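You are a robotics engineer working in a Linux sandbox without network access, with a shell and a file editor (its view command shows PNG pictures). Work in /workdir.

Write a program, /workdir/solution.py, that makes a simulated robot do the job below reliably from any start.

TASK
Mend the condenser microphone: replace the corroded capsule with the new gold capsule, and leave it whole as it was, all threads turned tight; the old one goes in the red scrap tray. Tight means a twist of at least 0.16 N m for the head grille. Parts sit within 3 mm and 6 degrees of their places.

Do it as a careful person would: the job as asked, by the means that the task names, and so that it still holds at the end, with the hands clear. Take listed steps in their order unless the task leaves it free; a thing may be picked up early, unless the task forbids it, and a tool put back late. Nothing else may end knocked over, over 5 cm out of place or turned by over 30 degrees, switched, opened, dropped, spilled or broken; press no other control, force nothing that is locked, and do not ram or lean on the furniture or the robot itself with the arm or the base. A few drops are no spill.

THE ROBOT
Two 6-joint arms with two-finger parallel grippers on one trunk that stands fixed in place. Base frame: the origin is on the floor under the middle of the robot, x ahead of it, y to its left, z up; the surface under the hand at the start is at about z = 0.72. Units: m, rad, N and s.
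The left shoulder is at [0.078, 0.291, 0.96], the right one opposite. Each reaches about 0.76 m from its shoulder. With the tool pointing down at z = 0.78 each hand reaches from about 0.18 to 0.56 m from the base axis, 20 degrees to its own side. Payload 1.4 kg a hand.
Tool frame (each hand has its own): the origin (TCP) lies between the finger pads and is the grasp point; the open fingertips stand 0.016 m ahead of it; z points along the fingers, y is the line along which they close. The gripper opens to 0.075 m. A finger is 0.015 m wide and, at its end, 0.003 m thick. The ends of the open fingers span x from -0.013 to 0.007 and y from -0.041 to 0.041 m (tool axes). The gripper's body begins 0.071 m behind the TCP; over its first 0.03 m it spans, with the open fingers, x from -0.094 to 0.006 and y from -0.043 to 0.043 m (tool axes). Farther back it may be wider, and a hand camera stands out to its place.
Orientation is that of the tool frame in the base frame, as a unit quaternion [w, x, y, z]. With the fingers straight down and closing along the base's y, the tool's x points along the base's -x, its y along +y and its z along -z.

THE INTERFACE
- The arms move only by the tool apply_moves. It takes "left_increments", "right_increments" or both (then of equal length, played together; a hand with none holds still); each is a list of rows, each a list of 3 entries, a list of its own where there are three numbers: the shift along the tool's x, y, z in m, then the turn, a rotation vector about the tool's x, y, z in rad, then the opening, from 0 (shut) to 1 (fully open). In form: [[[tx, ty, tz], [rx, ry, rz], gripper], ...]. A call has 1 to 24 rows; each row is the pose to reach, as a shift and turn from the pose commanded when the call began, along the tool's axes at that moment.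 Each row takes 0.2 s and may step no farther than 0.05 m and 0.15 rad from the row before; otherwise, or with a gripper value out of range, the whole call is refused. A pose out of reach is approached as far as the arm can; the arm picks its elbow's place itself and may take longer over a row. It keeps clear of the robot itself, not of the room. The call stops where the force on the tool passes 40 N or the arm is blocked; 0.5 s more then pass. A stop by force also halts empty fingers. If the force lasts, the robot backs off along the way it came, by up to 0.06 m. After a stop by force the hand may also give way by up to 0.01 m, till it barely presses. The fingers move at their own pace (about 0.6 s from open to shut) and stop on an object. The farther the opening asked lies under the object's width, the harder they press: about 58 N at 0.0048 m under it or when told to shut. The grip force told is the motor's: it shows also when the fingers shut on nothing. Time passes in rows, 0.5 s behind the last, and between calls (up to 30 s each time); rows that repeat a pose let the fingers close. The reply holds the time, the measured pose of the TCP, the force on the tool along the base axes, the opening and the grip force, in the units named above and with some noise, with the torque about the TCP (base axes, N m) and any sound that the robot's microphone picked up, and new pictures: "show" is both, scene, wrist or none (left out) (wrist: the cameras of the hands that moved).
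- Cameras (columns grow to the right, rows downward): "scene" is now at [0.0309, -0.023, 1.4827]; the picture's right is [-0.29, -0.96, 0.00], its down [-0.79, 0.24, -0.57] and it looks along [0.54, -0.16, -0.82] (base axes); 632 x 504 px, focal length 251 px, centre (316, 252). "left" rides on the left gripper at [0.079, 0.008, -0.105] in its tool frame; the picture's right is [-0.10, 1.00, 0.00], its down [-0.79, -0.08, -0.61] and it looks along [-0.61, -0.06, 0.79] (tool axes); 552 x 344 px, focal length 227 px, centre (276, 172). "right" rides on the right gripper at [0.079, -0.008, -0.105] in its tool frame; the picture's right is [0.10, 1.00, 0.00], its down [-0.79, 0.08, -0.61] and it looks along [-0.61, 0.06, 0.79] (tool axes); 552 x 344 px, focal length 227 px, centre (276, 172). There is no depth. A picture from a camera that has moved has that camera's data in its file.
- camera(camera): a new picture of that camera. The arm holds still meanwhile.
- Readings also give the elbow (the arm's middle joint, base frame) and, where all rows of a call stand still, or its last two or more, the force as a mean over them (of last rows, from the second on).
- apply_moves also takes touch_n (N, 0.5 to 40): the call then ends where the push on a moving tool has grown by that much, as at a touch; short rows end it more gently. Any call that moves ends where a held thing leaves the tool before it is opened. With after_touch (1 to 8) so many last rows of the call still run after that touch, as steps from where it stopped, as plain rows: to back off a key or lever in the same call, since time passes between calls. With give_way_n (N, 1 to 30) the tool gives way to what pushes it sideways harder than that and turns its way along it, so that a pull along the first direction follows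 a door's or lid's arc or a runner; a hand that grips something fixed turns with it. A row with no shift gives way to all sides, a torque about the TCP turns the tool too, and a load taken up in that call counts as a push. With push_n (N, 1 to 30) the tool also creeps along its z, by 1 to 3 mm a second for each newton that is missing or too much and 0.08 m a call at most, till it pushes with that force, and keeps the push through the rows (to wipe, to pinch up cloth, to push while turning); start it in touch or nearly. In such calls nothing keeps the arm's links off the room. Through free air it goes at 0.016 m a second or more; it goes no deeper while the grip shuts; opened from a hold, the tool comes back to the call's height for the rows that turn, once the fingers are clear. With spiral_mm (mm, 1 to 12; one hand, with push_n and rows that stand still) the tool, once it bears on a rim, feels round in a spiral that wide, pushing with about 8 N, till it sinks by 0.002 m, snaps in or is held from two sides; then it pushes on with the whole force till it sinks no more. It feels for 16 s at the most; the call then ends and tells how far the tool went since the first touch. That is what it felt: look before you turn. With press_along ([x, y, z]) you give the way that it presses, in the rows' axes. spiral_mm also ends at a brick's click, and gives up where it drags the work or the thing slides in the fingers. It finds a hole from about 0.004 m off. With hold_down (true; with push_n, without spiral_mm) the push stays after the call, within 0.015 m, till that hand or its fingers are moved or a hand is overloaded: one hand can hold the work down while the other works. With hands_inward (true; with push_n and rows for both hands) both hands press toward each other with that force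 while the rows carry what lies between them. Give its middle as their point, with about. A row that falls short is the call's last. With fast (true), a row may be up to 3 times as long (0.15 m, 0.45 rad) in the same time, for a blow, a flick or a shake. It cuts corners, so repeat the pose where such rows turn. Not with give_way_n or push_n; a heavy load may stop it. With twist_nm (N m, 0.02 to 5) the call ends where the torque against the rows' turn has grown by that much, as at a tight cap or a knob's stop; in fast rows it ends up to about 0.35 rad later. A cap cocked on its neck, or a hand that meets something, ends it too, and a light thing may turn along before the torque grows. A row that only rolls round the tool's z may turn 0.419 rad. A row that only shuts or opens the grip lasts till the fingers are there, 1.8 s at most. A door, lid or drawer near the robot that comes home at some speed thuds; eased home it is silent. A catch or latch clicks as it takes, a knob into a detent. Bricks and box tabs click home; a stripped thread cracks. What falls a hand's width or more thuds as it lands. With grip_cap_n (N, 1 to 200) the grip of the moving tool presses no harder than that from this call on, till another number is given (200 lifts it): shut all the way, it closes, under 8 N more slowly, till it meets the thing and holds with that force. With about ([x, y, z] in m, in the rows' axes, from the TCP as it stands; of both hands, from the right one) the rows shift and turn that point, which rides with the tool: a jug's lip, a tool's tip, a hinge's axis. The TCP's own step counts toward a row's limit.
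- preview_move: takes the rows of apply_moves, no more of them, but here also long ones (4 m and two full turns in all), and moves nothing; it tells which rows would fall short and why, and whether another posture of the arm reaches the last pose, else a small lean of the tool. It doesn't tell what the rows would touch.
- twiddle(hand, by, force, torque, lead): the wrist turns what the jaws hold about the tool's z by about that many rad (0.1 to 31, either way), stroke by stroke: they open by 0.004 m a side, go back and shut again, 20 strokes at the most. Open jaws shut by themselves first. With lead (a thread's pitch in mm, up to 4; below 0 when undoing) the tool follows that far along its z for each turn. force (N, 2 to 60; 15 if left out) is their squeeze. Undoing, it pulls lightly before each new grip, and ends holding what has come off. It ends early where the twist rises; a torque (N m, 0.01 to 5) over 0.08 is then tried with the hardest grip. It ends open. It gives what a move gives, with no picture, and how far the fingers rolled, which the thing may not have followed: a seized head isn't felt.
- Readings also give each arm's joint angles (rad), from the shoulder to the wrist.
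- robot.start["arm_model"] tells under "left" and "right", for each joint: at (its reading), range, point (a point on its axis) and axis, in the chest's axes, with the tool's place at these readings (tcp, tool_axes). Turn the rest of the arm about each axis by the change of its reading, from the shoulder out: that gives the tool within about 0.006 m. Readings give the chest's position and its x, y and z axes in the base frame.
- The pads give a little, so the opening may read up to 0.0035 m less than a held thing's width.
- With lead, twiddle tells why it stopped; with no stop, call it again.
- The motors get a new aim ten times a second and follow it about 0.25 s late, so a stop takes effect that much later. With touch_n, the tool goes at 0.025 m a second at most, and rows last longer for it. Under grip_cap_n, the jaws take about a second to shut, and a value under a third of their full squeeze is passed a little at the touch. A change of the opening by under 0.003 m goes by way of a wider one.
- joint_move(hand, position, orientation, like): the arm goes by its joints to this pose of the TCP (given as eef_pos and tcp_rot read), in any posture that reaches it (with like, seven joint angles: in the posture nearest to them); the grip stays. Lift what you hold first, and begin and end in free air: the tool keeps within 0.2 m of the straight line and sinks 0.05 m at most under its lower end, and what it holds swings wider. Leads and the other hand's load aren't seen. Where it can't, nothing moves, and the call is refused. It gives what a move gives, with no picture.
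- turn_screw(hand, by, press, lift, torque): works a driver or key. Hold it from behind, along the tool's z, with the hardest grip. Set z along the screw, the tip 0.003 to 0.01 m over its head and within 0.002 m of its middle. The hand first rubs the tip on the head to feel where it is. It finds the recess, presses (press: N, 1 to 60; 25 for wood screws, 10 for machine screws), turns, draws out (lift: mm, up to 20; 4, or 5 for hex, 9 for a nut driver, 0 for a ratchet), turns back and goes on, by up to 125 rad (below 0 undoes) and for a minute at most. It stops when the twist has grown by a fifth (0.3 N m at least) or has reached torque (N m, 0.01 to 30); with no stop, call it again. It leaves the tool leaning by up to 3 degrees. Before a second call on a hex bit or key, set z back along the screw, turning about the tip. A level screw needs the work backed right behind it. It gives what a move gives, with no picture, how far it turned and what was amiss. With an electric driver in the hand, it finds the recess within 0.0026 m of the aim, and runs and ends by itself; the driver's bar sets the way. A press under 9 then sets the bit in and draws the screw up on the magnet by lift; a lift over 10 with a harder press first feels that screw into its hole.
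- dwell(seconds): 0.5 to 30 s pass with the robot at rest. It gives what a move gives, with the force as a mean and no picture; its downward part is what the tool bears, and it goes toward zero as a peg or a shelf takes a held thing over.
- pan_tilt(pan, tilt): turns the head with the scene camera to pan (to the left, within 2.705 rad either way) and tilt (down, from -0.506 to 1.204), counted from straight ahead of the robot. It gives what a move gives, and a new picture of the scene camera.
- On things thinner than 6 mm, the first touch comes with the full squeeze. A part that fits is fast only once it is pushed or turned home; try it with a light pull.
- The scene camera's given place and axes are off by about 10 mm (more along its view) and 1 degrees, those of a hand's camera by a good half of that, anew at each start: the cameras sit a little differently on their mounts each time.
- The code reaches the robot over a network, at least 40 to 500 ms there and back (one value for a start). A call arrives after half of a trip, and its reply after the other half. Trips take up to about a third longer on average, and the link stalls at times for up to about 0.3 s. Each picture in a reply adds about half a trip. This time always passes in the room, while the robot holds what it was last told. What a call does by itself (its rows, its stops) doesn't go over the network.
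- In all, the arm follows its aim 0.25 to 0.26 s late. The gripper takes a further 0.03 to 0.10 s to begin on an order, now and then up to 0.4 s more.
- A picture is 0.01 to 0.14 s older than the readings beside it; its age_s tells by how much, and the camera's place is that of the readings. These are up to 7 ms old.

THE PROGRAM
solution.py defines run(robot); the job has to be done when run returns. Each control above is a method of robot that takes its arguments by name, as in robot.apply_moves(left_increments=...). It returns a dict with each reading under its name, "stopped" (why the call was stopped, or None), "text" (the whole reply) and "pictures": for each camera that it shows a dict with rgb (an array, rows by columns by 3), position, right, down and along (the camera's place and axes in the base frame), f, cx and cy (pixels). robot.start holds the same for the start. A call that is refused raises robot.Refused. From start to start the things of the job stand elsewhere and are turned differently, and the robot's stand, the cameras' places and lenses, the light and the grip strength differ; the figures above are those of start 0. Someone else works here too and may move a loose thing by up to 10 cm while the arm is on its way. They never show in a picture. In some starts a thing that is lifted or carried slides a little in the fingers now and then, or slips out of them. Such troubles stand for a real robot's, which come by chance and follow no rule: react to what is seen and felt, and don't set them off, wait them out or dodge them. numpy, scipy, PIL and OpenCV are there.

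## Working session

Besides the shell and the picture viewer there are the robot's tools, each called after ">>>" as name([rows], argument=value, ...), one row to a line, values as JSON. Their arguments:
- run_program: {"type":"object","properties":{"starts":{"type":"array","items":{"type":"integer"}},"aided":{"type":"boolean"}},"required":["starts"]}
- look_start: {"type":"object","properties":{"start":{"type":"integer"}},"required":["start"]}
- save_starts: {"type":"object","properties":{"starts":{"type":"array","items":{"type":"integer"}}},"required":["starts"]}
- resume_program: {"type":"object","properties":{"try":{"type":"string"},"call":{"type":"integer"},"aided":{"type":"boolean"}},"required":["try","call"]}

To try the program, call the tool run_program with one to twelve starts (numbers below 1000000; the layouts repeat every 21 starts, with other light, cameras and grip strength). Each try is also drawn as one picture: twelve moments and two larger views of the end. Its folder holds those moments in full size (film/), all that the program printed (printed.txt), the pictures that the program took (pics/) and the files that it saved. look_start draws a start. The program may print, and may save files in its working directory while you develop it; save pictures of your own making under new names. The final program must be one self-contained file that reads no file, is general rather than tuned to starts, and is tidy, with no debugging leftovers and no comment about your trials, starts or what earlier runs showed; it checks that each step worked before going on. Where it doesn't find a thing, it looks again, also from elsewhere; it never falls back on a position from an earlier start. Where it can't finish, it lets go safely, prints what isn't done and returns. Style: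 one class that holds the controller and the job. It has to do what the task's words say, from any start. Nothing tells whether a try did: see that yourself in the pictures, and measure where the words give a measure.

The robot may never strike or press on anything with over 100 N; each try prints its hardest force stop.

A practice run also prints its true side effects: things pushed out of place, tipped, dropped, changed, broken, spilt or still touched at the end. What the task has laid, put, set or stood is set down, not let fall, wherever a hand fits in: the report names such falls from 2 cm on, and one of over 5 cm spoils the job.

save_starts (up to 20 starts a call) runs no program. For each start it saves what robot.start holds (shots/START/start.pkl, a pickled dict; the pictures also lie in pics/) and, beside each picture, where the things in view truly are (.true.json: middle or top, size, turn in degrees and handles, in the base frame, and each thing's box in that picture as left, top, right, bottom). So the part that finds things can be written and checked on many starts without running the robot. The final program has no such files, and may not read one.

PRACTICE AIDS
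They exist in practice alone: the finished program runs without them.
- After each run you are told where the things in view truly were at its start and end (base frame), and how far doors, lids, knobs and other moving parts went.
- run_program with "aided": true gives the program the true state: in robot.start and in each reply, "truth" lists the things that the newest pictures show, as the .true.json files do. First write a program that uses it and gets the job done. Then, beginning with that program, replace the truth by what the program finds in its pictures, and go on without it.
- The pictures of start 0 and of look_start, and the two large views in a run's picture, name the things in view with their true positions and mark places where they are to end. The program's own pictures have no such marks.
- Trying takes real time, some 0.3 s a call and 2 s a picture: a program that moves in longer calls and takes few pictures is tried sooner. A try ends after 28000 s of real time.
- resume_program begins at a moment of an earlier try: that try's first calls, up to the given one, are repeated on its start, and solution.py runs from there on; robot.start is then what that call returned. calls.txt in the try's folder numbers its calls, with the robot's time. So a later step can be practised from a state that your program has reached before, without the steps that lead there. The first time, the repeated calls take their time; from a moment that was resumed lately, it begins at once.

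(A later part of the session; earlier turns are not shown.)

```bash
cd /workdir; ls; wc -l sol/*.py dev/*.py; cat dev/mk.sh; cat dev/job.py; ls runs | tail -30
```

```text
dev
pics
runs
shots
sol
solution.py
start0
tmp
   150 sol/00_head.py
    85 sol/10_kin.py
   133 sol/20_motion.py
   157 sol/30_calib.py
   173 sol/40_fit.py
   246 sol/50_find.py
   204 sol/60_plan.py
   403 sol/70_job.py
    15 dev/apex.py
    75 dev/ba.py
    57 dev/base.py
    67 dev/base2.py
    13 dev/crop.py
    34 dev/data.py
    87 dev/devkit.py
    44 dev/devkit_old.py
    37 dev/dims.py
    29 dev/e1.py
    33 dev/e2.py
    20 dev/e3.py
    26 dev/e4.py
    17 dev/e5.py
    35 dev/errfit.py
     2 dev/job.py
    32 dev/kin.py
     7 dev/load.py
    15 dev/mont.py
    21 dev/plat.py
    22 dev/reach.py
    51 dev/replay.py
     5 dev/res.py
    10 dev/sv.py
    16 dev/tcal.py
    23 dev/viz.py
    22 dev/x1.py
    16 dev/x2.py
    35 dev/x3.py
    34 dev/x4.py
    25 dev/x5.py
    33 dev/x6.py
    23 dev/x7.py
     5 dev/x8.py
    14 dev/x9.py
  2551 total
#!/bin/bash
cd /workdir; cat sol/*.py dev/devkit.py "$@" > solution.py; python -c "import ast;ast.parse(open('solution.py').read())"
def experiment(s):
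    s.mend()
009_start11
009_start2
010_start2
011_start2
012_start2
013_start2
014_start2
015_start2
016_start2
017_start2
018_start2
019_start0
019_start1
019_start10
019_start14
019_start15
019_start19
019_start20
019_start26
019_start27
019_start3
019_start5
019_start6
020_start0
020_start10
020_start3
020_start5
021_start0
021_start10
021_start5
```

```bash
cd /workdir; cat sol/00_head.py sol/10_kin.py sol/20_motion.py
```

```text
"""Mend the condenser microphone: swap its corroded capsule for the gold one."""
from types import SimpleNamespace as Record

import cv2
import numpy as np
from scipy import ndimage
from scipy.optimize import least_squares
from scipy.spatial import cKDTree
from scipy.spatial.transform import Rotation

UP = np.array([0.0, 0.0, 1.0])
TABLE = 0.72
FULL_OPEN = 0.075
JOINTS = [0, 1, 3, 4, 5, 6]
# How far friction lets each joint rest from its command (rad).
FRICTION = np.array([0.008, 0.025, 0.024, 0.027, 0.019, 0.017])
STIFFNESS = np.array([75.0, 75.0, 75.0, 10.0, 10.0, 5.0])
SHOULDER, ROLL = np.eye(6)[1], np.eye(6)[5]
# Signs with which the joints' dithers largely cancel at the tool.
DITHER = np.array([1, 1, -1, 1, 1, 1])
FINGERTIP = np.array([0.003, 0.0395, 0.016])
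# Tool poses (x, y, z, yaw, lean) of the left hand for its calibration; mirrored for the right.
SURVEY = [(0.27, 0.22, 0.97, -0.2, 0.15), (0.30, 0.05, 0.99, -0.3, 0.5), (0.36, 0.03, 0.97, 0.6, 0.3),
          (0.46, 0.08, 0.99, 0.1, 0.65), (0.47, 0.16, 0.97, -0.6, 0.4), (0.36, 0.20, 1.05, -0.9, 0.7),
          (0.35, 0.14, 0.98, 0.1, 0.75), (0.32, 0.28, 1.05, 0.5, 0.7), (0.43, 0.30, 0.97, 0.4, 0.3),
          (0.48, 0.36, 0.99, -0.3, 0.7), (0.42, 0.42, 0.97, -0.9, 0.35), (0.30, 0.42, 0.98, -0.7, 0.6),
          (0.25, 0.45, 0.98, 0.0, 0.2)]
LOOKOUTS = [(0, 2, 10), (1, 12, 11), (4, 8, 6)]
# The wrist rolls about a line this far beside the TCP, so the grille is turned there.
ROLL_AXIS = np.array([-0.044, 0.0, -0.009])

# Outline of one finger, y counted from its pad, and of the gripper's body (tool axes).
FINGER = np.array([(0.005, 0, 0.016), (0.005, 0.003, 0.016), (-0.003, 0, 0.016), (0.006, 0.017, -0.045),
                   (0.006, 0.028, -0.066), (-0.02, 0, -0.003), (-0.094, 0, -0.07)])
PALM = np.array([(x, y, z) for x in (-0.094, 0.008) for y in (-0.046, 0.046) for z in (-0.11, -0.063)])

# Brightness, yellowness and glitter of the surfaces, the table's being (1, 0, 0).
TONES = dict(table=(1.0, 0, 0), black=(0.33, 0, 0), green=(0.36, 0, 0), mesh=(0.4, 0, 0), steel=(0.85, 0, 0),
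             band=(0.7, 0, 0), dome=(0.9, 0, 1), white=(1.05, 0, 0), gold=(0.75, 0.7, 0), hole=(0.45, 0.1, 0))
# Things are made of frustums: surface, radius at each end, and the ends (a number is a height on the axis).
BODY = [("black", 0.0458, 0.0458, 0.0023, 0.0138), ("black", 0.0302, 0.0302, 0.0138, 0.0407),
        ("steel", 0.026, 0.026, 0.0407, 0.098), ("black", 0.0262, 0.0262, 0.0824, 0.086),
        ("gold", 0.0227, 0.0227, 0.098, 0.1037), ("gold", 0.0227, 0.0222, 0.1037, 0.1049),
        ("white", 0.0113, 0.0113, 0.1049, 0.113), ("hole", 0.0064, 0.0064, 0.113, 0.1131)]
# Corners of the knob on the microphone's side, with x toward its front.
KNOB = np.array([(x, y, z) for x in (-0.008, 0.008) for y in (0.046, 0.058) for z in (0.027, 0.043)])
GRILLE = [("band", 0.0265, 0.0265, -0.0333, -0.0196), ("mesh", 0.0265, 0.0263, -0.0196, 0.0215),
          ("band", 0.0263, 0.0258, 0.0215, 0.0307), ("dome", 0.0258, 0.0258, 0.0307, 0.0308)]
STEM = [("gold", 0.0055, 0.0055, -0.0315, -0.0241), ("black", 0.0097, 0.0097, -0.0241, -0.021),
        ("black", 0.0097, 0.005, -0.021, -0.015)]
DISC = (0.01685, 0.01685, (0, -0.0041, 0), (0, 0.0041, 0))
# Heights over the table of the middles of the screwed-down grille and of the seated capsule's disc.
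GRILLE_SEAT, CAPSULE_SEAT = 0.1313, 0.1378
WHOLE = BODY[:4] + [(name, first, last, low + GRILLE_SEAT, high + GRILLE_SEAT) for name, first, last, low, high in GRILLE]
# Ways to rest on the table: height of the thing's origin, its tilt, and how many headings look different.
CAPSULE_RESTS = [(0.0317, (0, 0, 0), 8), (0.0063, (1.70, 0, 0), 16), (0.01685, (0, 1.21, 0), 16)]
GRILLE_RESTS = [(0.0333, (0, 0, 0), 1), (0.0265, (np.pi / 2, 0, 0), 16), (0.0333, (np.pi, 0, 0), 1)]
# The height of the grille's foot where it meets the boss, and where it sits on the start of the thread.
BOSS_TOP, THREAD_START = 0.105, 0.1033
SOCKET_TOP, THREAD_TURN = 0.113, 6 * np.pi
TRAY = np.array([0.13, 0.11, 0.025])

# The share of a thing's edges that a picture must show for the thing to count as seen.
FAIR_FIT = 0.47
CELL = 0.004
GRID = np.stack(np.meshgrid(np.arange(0.16, 0.8, CELL), np.arange(-0.56, 0.68, CELL), [0.0], indexing="ij"), -1)[:, :, 0]


def unit(v):
    v = np.asarray(v, float)
    return v / np.maximum(np.linalg.norm(v, axis=-1, keepdims=True), 1e-12)


def wrap(angle, period=2 * np.pi):
    return (angle + period / 2) % period - period / 2


def ramp(value, zero, one):
    return np.clip((value - zero) / (one - zero), 0, 1)


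def lattice(*axes):
    return np.stack(np.meshgrid(*axes, indexing="ij"), -1).reshape(-1, len(axes))


def cross(a, b):
    return np.stack([a[..., 1] * b[..., 2] - a[..., 2] * b[..., 1],
                     a[..., 2] * b[..., 0] - a[..., 0] * b[..., 2],
                     a[..., 0] * b[..., 1] - a[..., 1] * b[..., 0]], -1)


def turn(rotvec):
    return cv2.Rodrigues(np.array(rotvec, float))[0]


def rotvec_of(matrix):
    return Rotation.from_matrix(matrix).as_rotvec()


def heading(angle):
    return np.array([np.cos(angle), np.sin(angle), 0.0])


def bearing(v):
    return np.arctan2(v[1], v[0])


def wires(corners, count=5):
    """Points along all lines between the corners."""
    return np.vstack([np.linspace(a, b, count) for i, a in enumerate(corners) for b in corners[:i]])


def tool_axes(yaw, lean=0.0, roll=0.0):
    """Fingers down, leaning by lean toward the heading yaw; the camera trails on the other side."""
    return turn([0, 0, yaw]) @ turn([0, -lean, 0]) @ np.diag([-1.0, 1.0, -1.0]) @ turn([0, 0, roll])


FINGER_WIRES, PALM_WIRES = wires(FINGER), wires(PALM, 4)


class MicrophoneMender:
    """Controller for the two soft arms, and the repair job done with them."""

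    class Trouble(Exception):
        """The job cannot go on."""

    class Setback(Trouble):
        """A step went wrong; what is known has been updated, and it may be tried again."""

    def __init__(self, robot):
        self.robot = robot
        self.state = robot.start
        self.arms = {side: self.make_arm(side) for side in ("left", "right")}
        self.left = self.arms["left"]
        self.mic = self.make_thing("microphone", WHOLE, "dark", [(0.0, (0, 0, 0), 1)], heart=0.012)
        self.grille = self.make_thing("grille", GRILLE, "dark", GRILLE_RESTS, on="thread", width=0.05, squeeze=30,
                                      opening=0.075, seat=THREAD_START + 0.0333, play=0.01)
        self.old, self.gold = (
            self.make_thing(name, STEM + [(colour,) + DISC], stain, CAPSULE_RESTS, on=on, width=0.0325, squeeze=200,
                            opening=0.054, seat=CAPSULE_SEAT, play=0.06)
            for name, colour, stain, on in (("corroded capsule", "green", "dark", "mic"), ("gold capsule", "gold", "gold", "lost")))
        self.things = [self.mic, self.grille, self.old, self.gold]
        self.tray = Record(p=None, R=None)
        self.level = TABLE
        self.table = np.ones(GRID.shape[:2], bool)
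        self.clutter = np.zeros((0, 3))
        self.facing = None
        self.heard = ""
        self.doubt = 0
        self.random = np.random.default_rng(0)

    # ------------------------------------------------------------------ kinematics

    def make_arm(self, side):
        start = self.robot.start
        model = start["arm_model"][side]
        chest, axes = np.array(start["chest position"]), np.array(start["chest axes"]).T
        arm = Record(
            side=side,
            at=np.array(model["at"])[JOINTS],
            limits=np.array(model["range"])[JOINTS],
            points=np.array(model["point"])[JOINTS] @ axes.T + chest,
            axes=unit(np.array(model["axis"])[JOINTS] @ axes.T),
            tcp=axes @ model["tcp"] + chest,
            tcp_axes=Rotation.from_matrix(axes @ np.array(model["tool_axes"]).T).as_matrix(),
            offsets=np.zeros(6),
            shift=np.zeros(3),
            droop=np.array([0, -0.005, -0.006, 0, 0, 0]),
            calibrated=False,
            load=None,
            grip=min(1.0, start[side + "_width"] / FULL_OPEN))
        picture = start["pictures"][side]
        p, R = self.read_pose(arm, start)
        arm.camera_at = R.T @ (picture["position"] - p)
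        arm.camera_axes = Rotation.from_matrix(R.T @ self.picture_axes(picture)).as_matrix()
        arm.command = self.joints(arm, start)
        return arm

    @staticmethod
    def picture_axes(picture):
        return np.array([picture["right"], picture["down"], picture["along"]]).T

    @staticmethod
    def read_pose(arm, reply):
        w, x, y, z = reply[arm.side + "_tcp_rot"]
        return np.array(reply[arm.side + "_eef_pos"]), Rotation.from_quat([x, y, z, w]).as_matrix()

    @staticmethod
    def chain(arm, q):
        """Tool pose, Jacobian and joint places for the given joint angles."""
        R, t = np.eye(3), np.zeros(3)
        places, axes = np.empty((6, 3)), np.empty((6, 3))
        for i in range(6):
            places[i], axes[i] = R @ arm.points[i] + t, R @ arm.axes[i]
            R = R @ turn(arm.axes[i] * (q[i] - arm.at[i]))
            t = places[i] - R @ arm.points[i]
        p = R @ arm.tcp + t
        return p, R @ arm.tcp_axes, np.vstack([cross(axes, p - places).T, axes.T]), places

    def joints(self, arm, reply=None):
        """Joint readings, sharpened with the finer reading of the tool pose."""
        reply = reply or self.state
        q = np.array(reply[arm.side + "_joint angles"])[JOINTS]
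        p, R, J, _ = self.chain(arm, q)
        p_read, R_read = self.read_pose(arm, reply)
        weight = np.repeat([5.0, 0.75], 3)
        Jw = J * weight[:, None]
        gap = weight * np.r_[p_read - p, rotvec_of(R_read @ R.T)]
        return q + np.linalg.solve(Jw.T @ Jw + np.eye(6), Jw.T @ gap)

    def pose(self, arm, q=None):
        """Where the tool truly is at these joint readings (by default the present ones)."""
        p, R = self.chain(arm, (self.joints(arm) if q is None else q) + arm.offsets)[:2]
        return p + arm.shift, R

    def solve(self, arm, p, R, seed=None, margin=0.04):
        """Joint readings that truly put the tool at this pose, or None."""
        if seed is None:
            swing = bearing(p - arm.points[0]) - bearing(arm.tcp - arm.points[0])
            seed = [arm.at[0] + swing * arm.axes[0, 2], 1.0, 1.5, 0.4, 1.57, 0.0]
        q = np.array(seed, float)
        weight = np.repeat([1.0, 0.2], 3)
        for _ in range(40):
            p_now, R_now, J, _ = self.chain(arm, q + arm.offsets)
            gap = weight * np.r_[p - arm.shift - p_now, cv2.Rodrigues(R @ R_now.T)[0].ravel()]
            if np.abs(gap).max() < 2e-5:
                return q
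            Jw = J * weight[:, None]
            step = np.linalg.solve(Jw.T @ Jw + 1e-5 * np.eye(6), Jw.T @ gap)
            moved = np.clip(q + step * min(1.0, 0.5 / np.abs(step).max()),
                            arm.limits[:, 0] + margin, arm.limits[:, 1] - margin)
            if np.abs(moved - q).max() < 1e-5:
                break
            q = moved
        return None

    # ------------------------------------------------------------------ motion

    def call(self, name, **arguments):
        reply = getattr(self.robot, name)(**arguments)
        if "left_eef_pos" in reply:
            self.state = reply
        self.heard += str(reply.get("heard", ""))
        return reply

    def play(self, arm, path, grip=None, show=None, **options):
        """Command these joint angles row by row. grip is one opening, or one for each row."""
        grips = np.broadcast_to(arm.grip if grip is None else grip, len(path))
        path = np.clip(path, arm.limits[:, 0] + 0.003, arm.limits[:, 1] - 0.003)
        longest = np.array([0.045, 0.14]) * (3 if options.get("fast") else 1)
        steps = []
        for before, q, opening in zip(np.vstack([arm.command, path]), path, grips):
            speed = self.chain(arm, (before + q) / 2)[2] @ (q - before)
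            count = 1 + int(np.max(np.linalg.norm(speed.reshape(2, 3), axis=1) / longest))
            steps += [(part, float(opening)) for part in np.linspace(before, q, count + 1)[1:]]
        while steps:
            p0, R0 = self.chain(arm, arm.command)[:2]
            rows = []
            for q, opening in steps[:24]:
                p, R = self.chain(arm, q)[:2]
                rows.append([(R0.T @ (p - p0)).tolist(), rotvec_of(R0.T @ R).tolist(), opening])
            steps = steps[24:]
            if show and not steps:
                options["show"] = show
            reply = self.call("apply_moves", **{arm.side + "_increments": rows}, **options)
            arm.command, arm.grip = q, opening
            halted = reply["stopped"] or any("out of reach" in key for key in reply)
            if halted:
                arm.command = self.joints(arm)
            if arm.load and reply[arm.side + "_width"] < 0.004:
                thing, arm.load = arm.load, None
                thing.p, thing.on = None, "lost"
                raise self.Setback(f"the {thing.name} slipped out of the fingers")
            if halted and "twist_nm" in options:
                break
            if halted:
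                raise self.Setback(f"the {arm.side} arm was stopped: {reply['stopped']}")
        return reply

    def sweep(self, arm, corners, step=0.035):
        """Rows along a joint path from the present command, eased at both ends."""
        corners = np.vstack([arm.command, corners])
        lengths = [0.0]
        for a, b in zip(corners, corners[1:]):
            speeds = [self.chain(arm, a + (b - a) * t)[2] @ (b - a) for t in (0.0, 0.5, 1.0)]
            lengths.append(1e-6 + max(max(np.linalg.norm(v[:3]) / step, np.linalg.norm(v[3:]) / (3.5 * step)) for v in speeds))
        along = np.cumsum(lengths)
        pace = np.ones(int(along[-1]) + 3)
        pace[[0, -1]] = 0.5
        marks = np.cumsum(pace) / pace.sum() * along[-1]
        return np.array([np.interp(marks, along, column) for column in corners.T]).T

    def travel(self, arm, corners, step=0.035, hold=2, **options):
        path = self.sweep(arm, corners, step)
        return self.play(arm, np.vstack([path] + [path[-1]] * hold), **options)

    def shake_in(self, arm, q, chosen=1):
        """Come to rest at a command with a fading dither, which takes the chosen joints' friction out."""
        sizes = np.linspace(1.5, 0.7, 20) * np.tile([1, 1, -1, -1], 5)
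        self.play(arm, [q + FRICTION * DITHER * chosen * size for size in sizes] + [q, q], fast=True)

    def settle(self, arm, q, tolerance=0.001, tries=3):
        """Bring the joint readings to q."""
        for _ in range(tries):
            self.shake_in(arm, q + arm.droop)
            miss = q - self.joints(arm)
            arm.droop = np.clip(arm.droop + 0.6 * miss, -0.05, 0.05)
            gap = self.chain(arm, q)[2] @ miss
            if np.linalg.norm(gap[:3] * [1, 1, 0.4]) < tolerance and np.linalg.norm(gap[3:]) < 8 * tolerance:
                break

    def glide(self, arm, path, hold=2, **options):
        """Follow joint readings closely, each joint led by its own friction."""
        path = np.vstack([self.joints(arm), path])
        lead = 0.9 * FRICTION * np.tanh(np.diff(path, axis=0) / 0.002)
        rows = path[1:] + arm.droop + lead
        return self.play(arm, np.vstack([rows] + [rows[-1]] * hold + [path[-1] + arm.droop]), **options)

    def set_grip(self, arm, width, force=None, **options):
        if force:
            options["grip_cap_n"] = force
        return self.play(arm, [arm.command] * (4 if width == 0 else 2), np.clip(width / FULL_OPEN, 0, 1), **options)

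    def way_out(self, arm, q, rise, pivot=np.zeros(3), spacing=0.01, upward=False):
        """Joint readings that lift a load, or draw the empty hand back; it leans about the pivot if its reach needs that."""
        p, R = self.pose(arm, q)
        way = UP if upward or arm.load else -R[:, 2]
        pivot = arm.hold.p if arm.load else pivot
        side = unit(cross(p - arm.points[0], UP))
        for lean in (0.0, 0.08, 0.16, 0.24, 0.32):
            path = [q]
            for share in np.linspace(0, 1, 2 + int(rise / spacing))[1:]:
                tipped = turn(side * lean * ramp(share, 0.2, 1)) @ R
                path.append(self.solve(arm, p + way * rise * share + (R - tipped) @ pivot, tipped, path[-1]))
                if path[-1] is None or path[-1][2] < min(0.55, q[2] - 0.05):
                    break
            else:
        return np.linspace(q, q - SHOULDER * rise / self.lever(arm, q), 2 + int(rise / spacing))

    def lever(self, arm, q):
        """How far the tool sinks for each radian of the shoulder."""
        return -self.chain(arm, q)[2][2, 1]

    def lower(self, arm, depth):
        """Sink by the shoulder alone, so that the other joints stay where friction holds them."""
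        q = self.joints(arm)
        start, end = (arm.command + SHOULDER * (q[1] + arm.droop[1] + lead - arm.command[1])
                      for lead in (0.7 * FRICTION[1], FRICTION[1] + depth / self.lever(arm, q)))
        self.play(arm, np.vstack([np.linspace(start, end, 2 + int(depth / 0.003)), end]))

    def press(self, arm, force):
        """Push straight down with about this force on what the tool rests on."""
        q = self.joints(arm)
        give = -force * self.chain(arm, q)[2][2] / STIFFNESS
        end = q + arm.droop + give + SHOULDER * FRICTION
        self.play(arm, np.vstack([np.linspace(arm.command, end, 6)[1:], end]))

    def wiggle(self, arm):
        """Stir the tool round in a small spiral by the wrist."""
        centre, angles = arm.command, np.arange(20) * np.pi / 3
        sizes = FRICTION[3:5] + np.linspace(0.003, 0.018, 20)[:, None]
        rows = np.tile(centre, (22, 1))
        rows[:20, 3:5] += sizes * np.c_[np.cos(angles), np.sin(angles)]
        self.play(arm, rows, fast=True)

    def relax(self, arm):
        self.play(arm, [self.joints(arm) + arm.droop] * 2)
```

```bash
cd /workdir; cat sol/30_calib.py sol/40_fit.py
```

```text
    # ------------------------------------------------------------------ self-calibration

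    def view_of(self, camera, reply):
        """A picture with the best known place of its camera."""
        picture = reply["pictures"][camera]
        view = Record(camera=camera, rgb=np.asarray(picture["rgb"]), f=picture["f"],
                      centre=np.array([picture["cx"], picture["cy"]], float),
                      q=self.joints(self.arms[camera], reply), width=reply[camera + "_width"], load=[])
        self.place_view(view)
        return view

    def place_view(self, view):
        arm = self.arms[view.camera]
        view.tool_p, view.tool_R = self.pose(arm, view.q)
        view.p, view.R = view.tool_p + view.tool_R @ arm.camera_at, view.tool_R @ arm.camera_axes

    @staticmethod
    def project(view, points):
        local = (points - view.p) @ view.R
        return view.centre + view.f * local[..., :2] / np.maximum(local[..., 2:], 1e-3)

    @staticmethod
    def local_rays(view, pixels):
        flat = (np.asarray(pixels, float) - view.centre) / view.f
        return unit(np.concatenate([flat, np.ones_like(flat[..., :1])], -1))

    def find_fingertips(self, arm, views):
        """The tips of the open fingers in the hand's pictures, and a mask of the gripper."""
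        light = np.percentile([view.rgb.mean(2) for view in views], 80, axis=0).astype(np.float32)
        mounted = Record(p=arm.camera_at, R=arm.camera_axes, f=views[0].f, centre=views[0].centre)
        tips, levels = [], []
        for u, v in self.project(mounted, FINGERTIP * [[1, -1, 1], [1, 1, 1]]).astype(int):
            patch = cv2.resize(light[v - 35:v + 45, u - 45:u + 45], None, fx=4, fy=4, interpolation=cv2.INTER_LINEAR)
            levels.append((np.percentile(patch, 3) + np.percentile(patch, 70)) / 2)
            labels, _ = ndimage.label(patch < levels[-1])
            finger = np.bincount(labels[-1], minlength=2)[1:].argmax() + 1
            rows, columns = np.nonzero(labels == finger)
            if len(rows) == 0:
                raise self.Trouble(f"the {arm.side} camera does not show its fingers")
            end = rows < rows.min() + 8
            tips.append([u - 45 + (columns[end].mean() + 0.5) / 4, v - 35 + rows.min() / 4])
        gripper = cv2.dilate((light < np.mean(levels)).astype(np.uint8), np.ones((9, 9), np.uint8))
        return np.array(tips), gripper

    def match_views(self, views, gripper):
        """Pairs of rays that meet the same spot of the room from two views."""
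        sift = cv2.SIFT_create(1500, contrastThreshold=0.015)
        rays, marks = [], []
        for view in views:
            keys, mark = sift.detectAndCompute(cv2.cvtColor(view.rgb, cv2.COLOR_RGB2GRAY), 1 - gripper)
            mark = np.zeros((0, 128), np.float32) if mark is None else mark
            rays.append(self.local_rays(view, np.array([key.pt for key in keys]).reshape(-1, 2) + 0.25))
            marks.append(np.sqrt(mark / mark.sum(1, keepdims=True)))
        matches = []
        for a in range(len(views)):
            for b in range(a):
                if min(len(rays[a]), len(rays[b])) < 20:
                    continue
                likeness = marks[a] @ marks[b].T
                best = likeness.argmax(1)
                second, first = np.sqrt(np.maximum(2 - 2 * np.partition(likeness, -2, 1)[:, -2:], 0)).T
                keep = (likeness.argmax(0)[best] == np.arange(len(best))) & (first < 0.75 * second)
                ra, rb = rays[a][keep], rays[b][best[keep]]
                normal = unit(cross(views[b].p - views[a].p, ra @ views[a].R.T))
                keep = np.abs((normal * (rb @ views[b].R.T)).sum(1)) < 0.15
                ra, rb = ra[keep], rb[keep]
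                if len(ra) < 15:
                    continue
                _, agree = cv2.findEssentialMat(ra[:, :2] / ra[:, 2:], rb[:, :2] / rb[:, 2:], np.eye(3),
                                                cv2.RANSAC, 0.999, 1.0 / views[a].f)
                if agree is not None and agree.sum() >= 12:
                    keep = np.flatnonzero(agree)
                    keep = keep[::1 + len(keep) // 120]
                    matches.append((a, b, ra[keep], rb[keep]))
        return matches

    def fit_calibration(self, arm, views):
        """Joint offsets and camera mount that make the views agree; returns the agreeing share."""
        tips, gripper = self.find_fingertips(arm, views)
        matches = self.match_views(views, gripper)
        if len(matches) < len(views):
            return 0.0
        f = views[0].f
        spread = np.r_[0.002, 0.012, 0.012, 0.04, 0.04, 0.04, [0.005] * 3, [0.008] * 3,
                       np.tile([0.0008, 0.0012, 0.0012, 0.002, 0.002, 0.002], len(views))]

        def mount(x):
            return arm.camera_at + x[6:9], turn(x[9:12]) @ arm.camera_axes

        def misses(x):
            at, axes = mount(x)
            cameras = []
            for view, slack in zip(views, x[12:].reshape(-1, 6)):
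                p, R = self.chain(arm, view.q + x[:6] + slack)[:2]
                cameras.append((p + R @ at, R @ axes))
            out = []
            for a, b, ra, rb in matches:
                base = cameras[b][0] - cameras[a][0]
                ra, rb = ra @ cameras[a][1].T, rb @ cameras[b][1].T
                na, nb = cross(base, ra), cross(base, rb)
                out.append(f * (na * rb).sum(1) / np.sqrt((na ** 2).sum(1) + (nb ** 2).sum(1) + 1e-6))
            return np.concatenate(out)

        def residuals(z, scale):
            x = np.r_[z, np.zeros(len(spread) - len(z))] * spread
            at, axes = mount(x)
            mounted = Record(p=at, R=axes, f=f, centre=views[0].centre)
            tip_miss = self.project(mounted, FINGERTIP * [[1, -1, 1], [1, 1, 1]]) - tips
            miss = misses(x) / scale
            return np.r_[np.sign(miss) * np.sqrt(np.log1p(miss ** 2)) * 0.6, tip_miss.ravel() / 0.3, z]

        z = np.zeros(12)
        for scale in (6.0, 1.5):
            z = least_squares(residuals, z, args=(scale,), max_nfev=15).x
        z = least_squares(residuals, np.r_[z, np.zeros(len(spread) - 12)], args=(0.4,), max_nfev=10).x
        x = z * spread
        agreeing = np.mean(np.abs(misses(x)) < 0.7)
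        if agreeing > 0.75:
            arm.offsets, (arm.camera_at, arm.camera_axes) = x[:6], mount(x)
            arm.calibrated = True
            for view in views:
                self.place_view(view)
            arm.landmarks = np.vstack([self.triangulate(views[a], views[b], ra, rb) for a, b, ra, rb in matches])
        return agreeing

    @staticmethod
    def triangulate(first, second, first_rays, second_rays):
        """The spots where well separated pairs of rays meet."""
        a, b, base = first_rays @ first.R.T, second_rays @ second.R.T, second.p - first.p
        normal = cross(a, b)
        size = np.linalg.norm(normal, axis=1) + 1e-9
        depth = (cross(base, b) * normal).sum(1) / size ** 2
        return (first.p + depth[:, None] * a)[(size > 0.15) & (depth > 0.05) & (np.abs(normal @ base) < 0.003 * size)]

    def table_colour(self, views):
        spots = lattice(np.arange(0.28, 0.56, 0.01), np.arange(-0.4, 0.45, 0.01), [TABLE])
        colours = np.vstack([self.sample(view.rgb, pixels)[(pixels[:, 1] < 0.85 * view.centre[1]) & np.all(
            (pixels > 2) & (pixels < 2 * view.centre - 2), axis=1)] for view in views for pixels in [self.project(view, spots)]])
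        return np.maximum(np.median(colours, axis=0), 5)

    def survey_joints(self, arm, x, y, z, yaw, lean):
        sign = 1 if arm.side == "left" else -1
        return self.solve(arm, np.array([x, sign * y, z]), tool_axes(sign * yaw, lean))

    def calibrate(self, arm):
        """Look round from above the table and learn where the hand and its camera truly are."""
        views = []
        for rise in (0.0, 0.03):
            for x, y, z, yaw, lean in SURVEY:
                q = self.survey_joints(arm, x, y, z + rise, yaw, lean)
                if q is not None:
                    views.append(self.view_of(arm.side, self.travel(arm, q, hold=3, grip=1.0, show="wrist")))
            if self.fit_calibration(arm, views) > 0.75:
                arm.white = self.table_colour(views)
                return [self.develop(view) for view in views]
        raise self.Trouble(f"the {arm.side} hand could not be calibrated")

    # ------------------------------------------------------------------ fitting shapes to pictures

    @staticmethod
    def make_shape(frustums):
        surfaces, first, last, *ends = zip(*frustums)
        start, end = (np.array([UP * spot if np.isscalar(spot) else spot for spot in spots]) for spots in ends)
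        length, axes = np.linalg.norm(end - start, axis=1), unit(end - start)
        skin = []
        for a, b, axis, near, far in zip(start, end, axes, first, last):
            across = unit(cross(axis, np.array([1.0, 0, 0])))
            for share in np.linspace(0, 1, 2 + int(np.linalg.norm(b - a) / 0.012)):
                radius = near + (far - near) * share
                skin += [a + (b - a) * share + turn(axis * angle) @ across * radius
                         for angle in np.linspace(0, 2 * np.pi, 8 if radius < 0.012 else 20, endpoint=False)]
        return Record(start=start, axis=axes, length=length, radius=np.array(first), skin=np.array(skin),
                      round=np.all(axes[:, 2] > 0.99),
                      slope=(np.array(last) - first) / length, tone=np.array([TONES[name] for name in surfaces]))

    def make_thing(self, name, frustums, stain, rests, heart=0.0, on="lost", **handling):
        """heart is the height over its origin at which the thing shows its stain best."""
        return Record(name=name, shape=self.make_shape(frustums), stain=stain, rests=rests, heart=heart,
                      p=None, R=np.eye(3), on=on, home=False, **handling)

    def develop(self, view):
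        """Add to a view its colours relative to the table's, their gradients, and where the hand hides it."""
        height, width = view.rgb.shape[:2]

        def distance_from(*solids):
            mask = np.ones((height, width), np.uint8)
            for corners in solids:
                pixels = self.project(view, view.tool_p + corners @ view.tool_R.T) - 0.5
                cv2.fillConvexPoly(mask, cv2.convexHull(np.round(pixels).astype(np.int32)), 0)
            return cv2.distanceTransform(mask, cv2.DIST_L2, 3) - cv2.distanceTransform(1 - mask, cv2.DIST_L2, 3)

        finger = FINGER + [0, view.width / 2, 0]
        view.off_palm = distance_from(PALM)
        view.off_hand = distance_from(PALM, finger, finger * [1, -1, 1])
        view.colour = cv2.GaussianBlur((view.rgb / self.arms[view.camera].white).astype(np.float32), (0, 0), 0.6)
        tones = view.colour @ np.float32([[1 / 3, 1], [1 / 3, 0], [1 / 3, -1]])
        view.slopes = np.dstack([cv2.Scharr(tones, -1, 1, 0, scale=1 / 32), cv2.Scharr(tones, -1, 0, 1, scale=1 / 32)])
        view.soft_slopes = 1.5 * cv2.GaussianBlur(view.slopes, (0, 0), 1.3)
        return view

    @staticmethod
    def sample(image, pixels):
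        """The image's values at these places; 0 outside it."""
        flat = np.clip(pixels.reshape(-1, 2) - 0.5, -9, 9999).astype(np.float32)
        grid = np.pad(flat, ((0, 1024 - len(flat) % 1024), (0, 0))).reshape(-1, 1024, 2)
        values = cv2.remap(image, grid, None, cv2.INTER_LINEAR).reshape(-1, *image.shape[2:])
        return values[:len(flat)].reshape(pixels.shape[:-1] + image.shape[2:])

    @staticmethod
    def cast(things, eye, rays):
        """Distance and tone of the first surface that each ray meets (inf and the table's if none)."""
        depths, tones = [np.full((len(rays), 1), 9.0)], [[TONES["table"]]]
        for thing in things:
            shape = thing.shape
            origin, way = (eye - thing.p) @ thing.R - shape.start, rays @ thing.R
            level, climb = (origin * shape.axis).sum(1), way @ shape.axis.T + 1e-9
            radius, flare = shape.radius + shape.slope * level, shape.slope * climb
            a = 1 - climb ** 2 - flare ** 2 + 1e-9
            b = way @ origin.T - level * climb - radius * flare
            c = (origin ** 2).sum(1) - level ** 2 - radius ** 2
            t = np.array([(-b - np.sqrt(np.maximum(b * b - a * c, 0))) / a, -level / climb, (shape.length - level) / climb])
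            inside = (t > 0) & (np.abs(level + t * climb - shape.length / 2) < shape.length / 2 + 1e-6)
            depths.append(np.where(inside & ((a * t + 2 * b) * t + c < 1e-9), t, np.inf).min(0))
            tones.append(shape.tone)
        depths = np.hstack(depths)
        return depths.min(1), np.vstack(tones)[depths.argmin(1)]

    def outline(self, view, thing, others, spacing=2.0):
        """The visible edges of a thing: points in its own frame, their normals and the contrast across them."""
        shape, eye = thing.shape, (view.p - thing.p) @ thing.R
        points, tangents = [], []
        for start, axis, length, radius, slope in zip(shape.start, shape.axis, shape.length, shape.radius, shape.slope):
            level = (eye - start) @ axis
            toward = eye - start - level * axis + 1e-7
            u, v = unit(toward), unit(cross(axis, toward))
            pitch = spacing * np.linalg.norm(eye - start) / view.f
            for s in (0, length):
                count = 6 + int(2 * np.pi * (radius + slope * s) / pitch)
                angle = np.arange(count)[:, None] * 2 * np.pi / count
                points.append(start + s * axis + (radius + slope * s) * (np.cos(angle) * u + np.sin(angle) * v))
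                tangents.append(np.cos(angle) * v - np.sin(angle) * u)
            cosine = (radius + slope * level) / np.linalg.norm(toward)
            for side in (-1, 1) if abs(cosine) < 1 else ():
                out = cosine * u + side * np.sqrt(1 - cosine ** 2) * v
                s = np.arange(pitch / 2, length, pitch)[:, None]
                points.append(start + s * axis + (radius + slope * s) * out)
                tangents.append(np.tile(axis + slope * out, (len(s), 1)))
        points, tangents = np.vstack(points), np.vstack(tangents)
        spots = thing.p + points @ thing.R.T
        pixels = self.project(view, spots)
        along = unit(self.project(view, spots + 1e-4 * tangents @ thing.R.T) - pixels)
        normals = along[:, ::-1] * [1, -1]
        probes = np.vstack([pixels - 0.6 * normals, pixels, pixels + 0.6 * normals])
        depth, tone = self.cast([thing, *others, *view.load], view.p, self.local_rays(view, probes) @ view.R.T)
        depth, tone = depth.reshape(3, -1), tone.reshape(3, -1, 3)
        off_hand = self.sample(view.off_hand, pixels)
        in_tool = (spots - view.tool_p) @ view.tool_R
        before_finger = (off_hand < -3) & (np.abs(in_tool[:, 1]) < view.width / 2) & (in_tool[:, 2] < 0.04)
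        tone[(depth > 8) & before_finger] = TONES["black"]
        contrast, either_way = (tone[2] - tone[0])[:, :2], tone[2, :, 2] != tone[0, :, 2]
        contrast[either_way] = 0.3, 0
        contrast[:, 0] *= np.where(np.abs(contrast[:, 1]) > 0.3, 0.3, 1)
        size = np.linalg.norm(contrast, axis=1)
        before_finger &= np.abs(contrast[:, 1]) > 0.3
        keep = ((depth[1] > np.linalg.norm(spots - view.p, axis=1) - 0.0015) & (size > 0.25)
                & ((off_hand > 2.5) | before_finger) & (self.sample(view.off_palm, pixels) > 2.5))
        probe = (normals[:, :, None] * unit(contrast)[:, None, :]).reshape(-1, 4)
        return Record(points=points[keep], normals=normals[keep], probe=probe[keep], either_way=either_way[keep],
                      weight=np.minimum(size[keep] / 0.6, 1))

    def find_edges(self, view, edges, pixels, reach):
        """How far along its normal the picture's edge lies from each point, and how clear it is (0 to 1)."""
        offsets = np.arange(-reach - 0.5, reach + 0.6, 0.5)
        normals = edges.normals[:, None, None]
        grid = pixels[:, None, None] + offsets[:, None, None] * normals + np.arange(-2, 3)[:, None] * normals[..., ::-1] * [1, -1]
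        slope = (self.sample(view.soft_slopes if reach > 3 else view.slopes, grid).mean(2) * edges.probe[:, None]).sum(2)
        slope = np.where(edges.either_way[:, None], np.abs(slope), slope)
        middle = slope[:, 1:-1]
        peaks = np.where((middle >= slope[:, :-2]) & (middle > slope[:, 2:]), middle, 0)
        best = (peaks * np.exp(-(offsets[1:-1] / reach) ** 2)).argmax(1)
        rows = np.arange(len(best))
        left, top, right = (slope[rows, best + k] for k in range(3))
        shift = np.clip((right - left) / np.maximum(2 * top - left - right, 1e-6) / 4, -0.25, 0.25)
        return offsets[best + 1] + shift, np.clip((peaks[rows, best] - 0.02) / 0.04, 0, 1)

    def fit(self, thing, views, slack, others=(), axes=np.eye(3)):
        """A copy of the thing moved onto its edges in the views; slack is the doubt in its place and turn."""
        thing = Record(**vars(thing))
        p0, R0, frame = thing.p, thing.R, np.kron(np.eye(2), axes)
        for reach in (5, 3, 2, 2):
            found = []
            for view in views:
                edges = self.outline(view, thing, others)
                if len(edges.points):
                    pixels = self.project(view, thing.p + edges.points @ thing.R.T)
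                    offset, clarity = self.find_edges(view, edges, pixels, reach)
                    found.append((view, edges, (pixels * edges.normals).sum(1) + offset, clarity))
            thing.support, thing.seen = 0.0, sum(edges.weight.sum() for _, edges, _, _ in found)
            for _ in range(4 if found else 0):
                normal = frame @ np.diag(np.power(slack, -2.0)) @ frame.T
                pull = normal @ np.r_[p0 - thing.p, rotvec_of(R0 @ thing.R.T)]
                thing.support = 0.0
                for view, edges, target, clarity in found:
                    arms = edges.points @ thing.R.T
                    local = (thing.p + arms - view.p) @ view.R
                    flat = (local[:, :2] / local[:, 2:] * edges.normals).sum(1)
                    miss = target - edges.normals @ view.centre - view.f * flat
                    by_shift = view.f / local[:, 2:] * np.c_[edges.normals, -flat] @ view.R.T
                    J = np.c_[by_shift, cross(arms, by_shift)]
                    weight = edges.weight * clarity / (1 + (miss / (0.35 * reach)) ** 2) ** 2
                    normal, pull = normal + J.T @ (J * weight[:, None]), pull + J.T @ (weight * miss)
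                    thing.support += (edges.weight * clarity)[np.abs(miss) < 1.2].sum() / (thing.seen + 5)
                step = np.linalg.solve(normal, pull)
                thing.p, thing.R = thing.p + step[:3], turn(step[3:]) @ thing.R
            if thing.shape.round:
                thing.R = turn(cross(R0[:, 2], thing.R[:, 2])) @ R0
        return thing

    def slide(self, thing, views, shifts, others=()):
        """The shift that lays the thing's edges best on the views', and a score for it."""
        scores, total = np.zeros(len(shifts)), 5.0
        for view in views:
            edges = self.outline(view, thing, others, spacing=3.0)
            pixels = self.project(view, (thing.p + edges.points @ thing.R.T) + shifts[:, None])
            slope = (self.sample(view.soft_slopes, pixels) * edges.probe).sum(2)
            slope = np.where(edges.either_way, np.abs(slope), slope)
            scores += np.clip(slope / 0.1, -0.5, 1) * (self.sample(view.off_hand, pixels) > 2) @ edges.weight
            total += edges.weight.sum()
        return shifts[scores.argmax()], scores.max() / total
```

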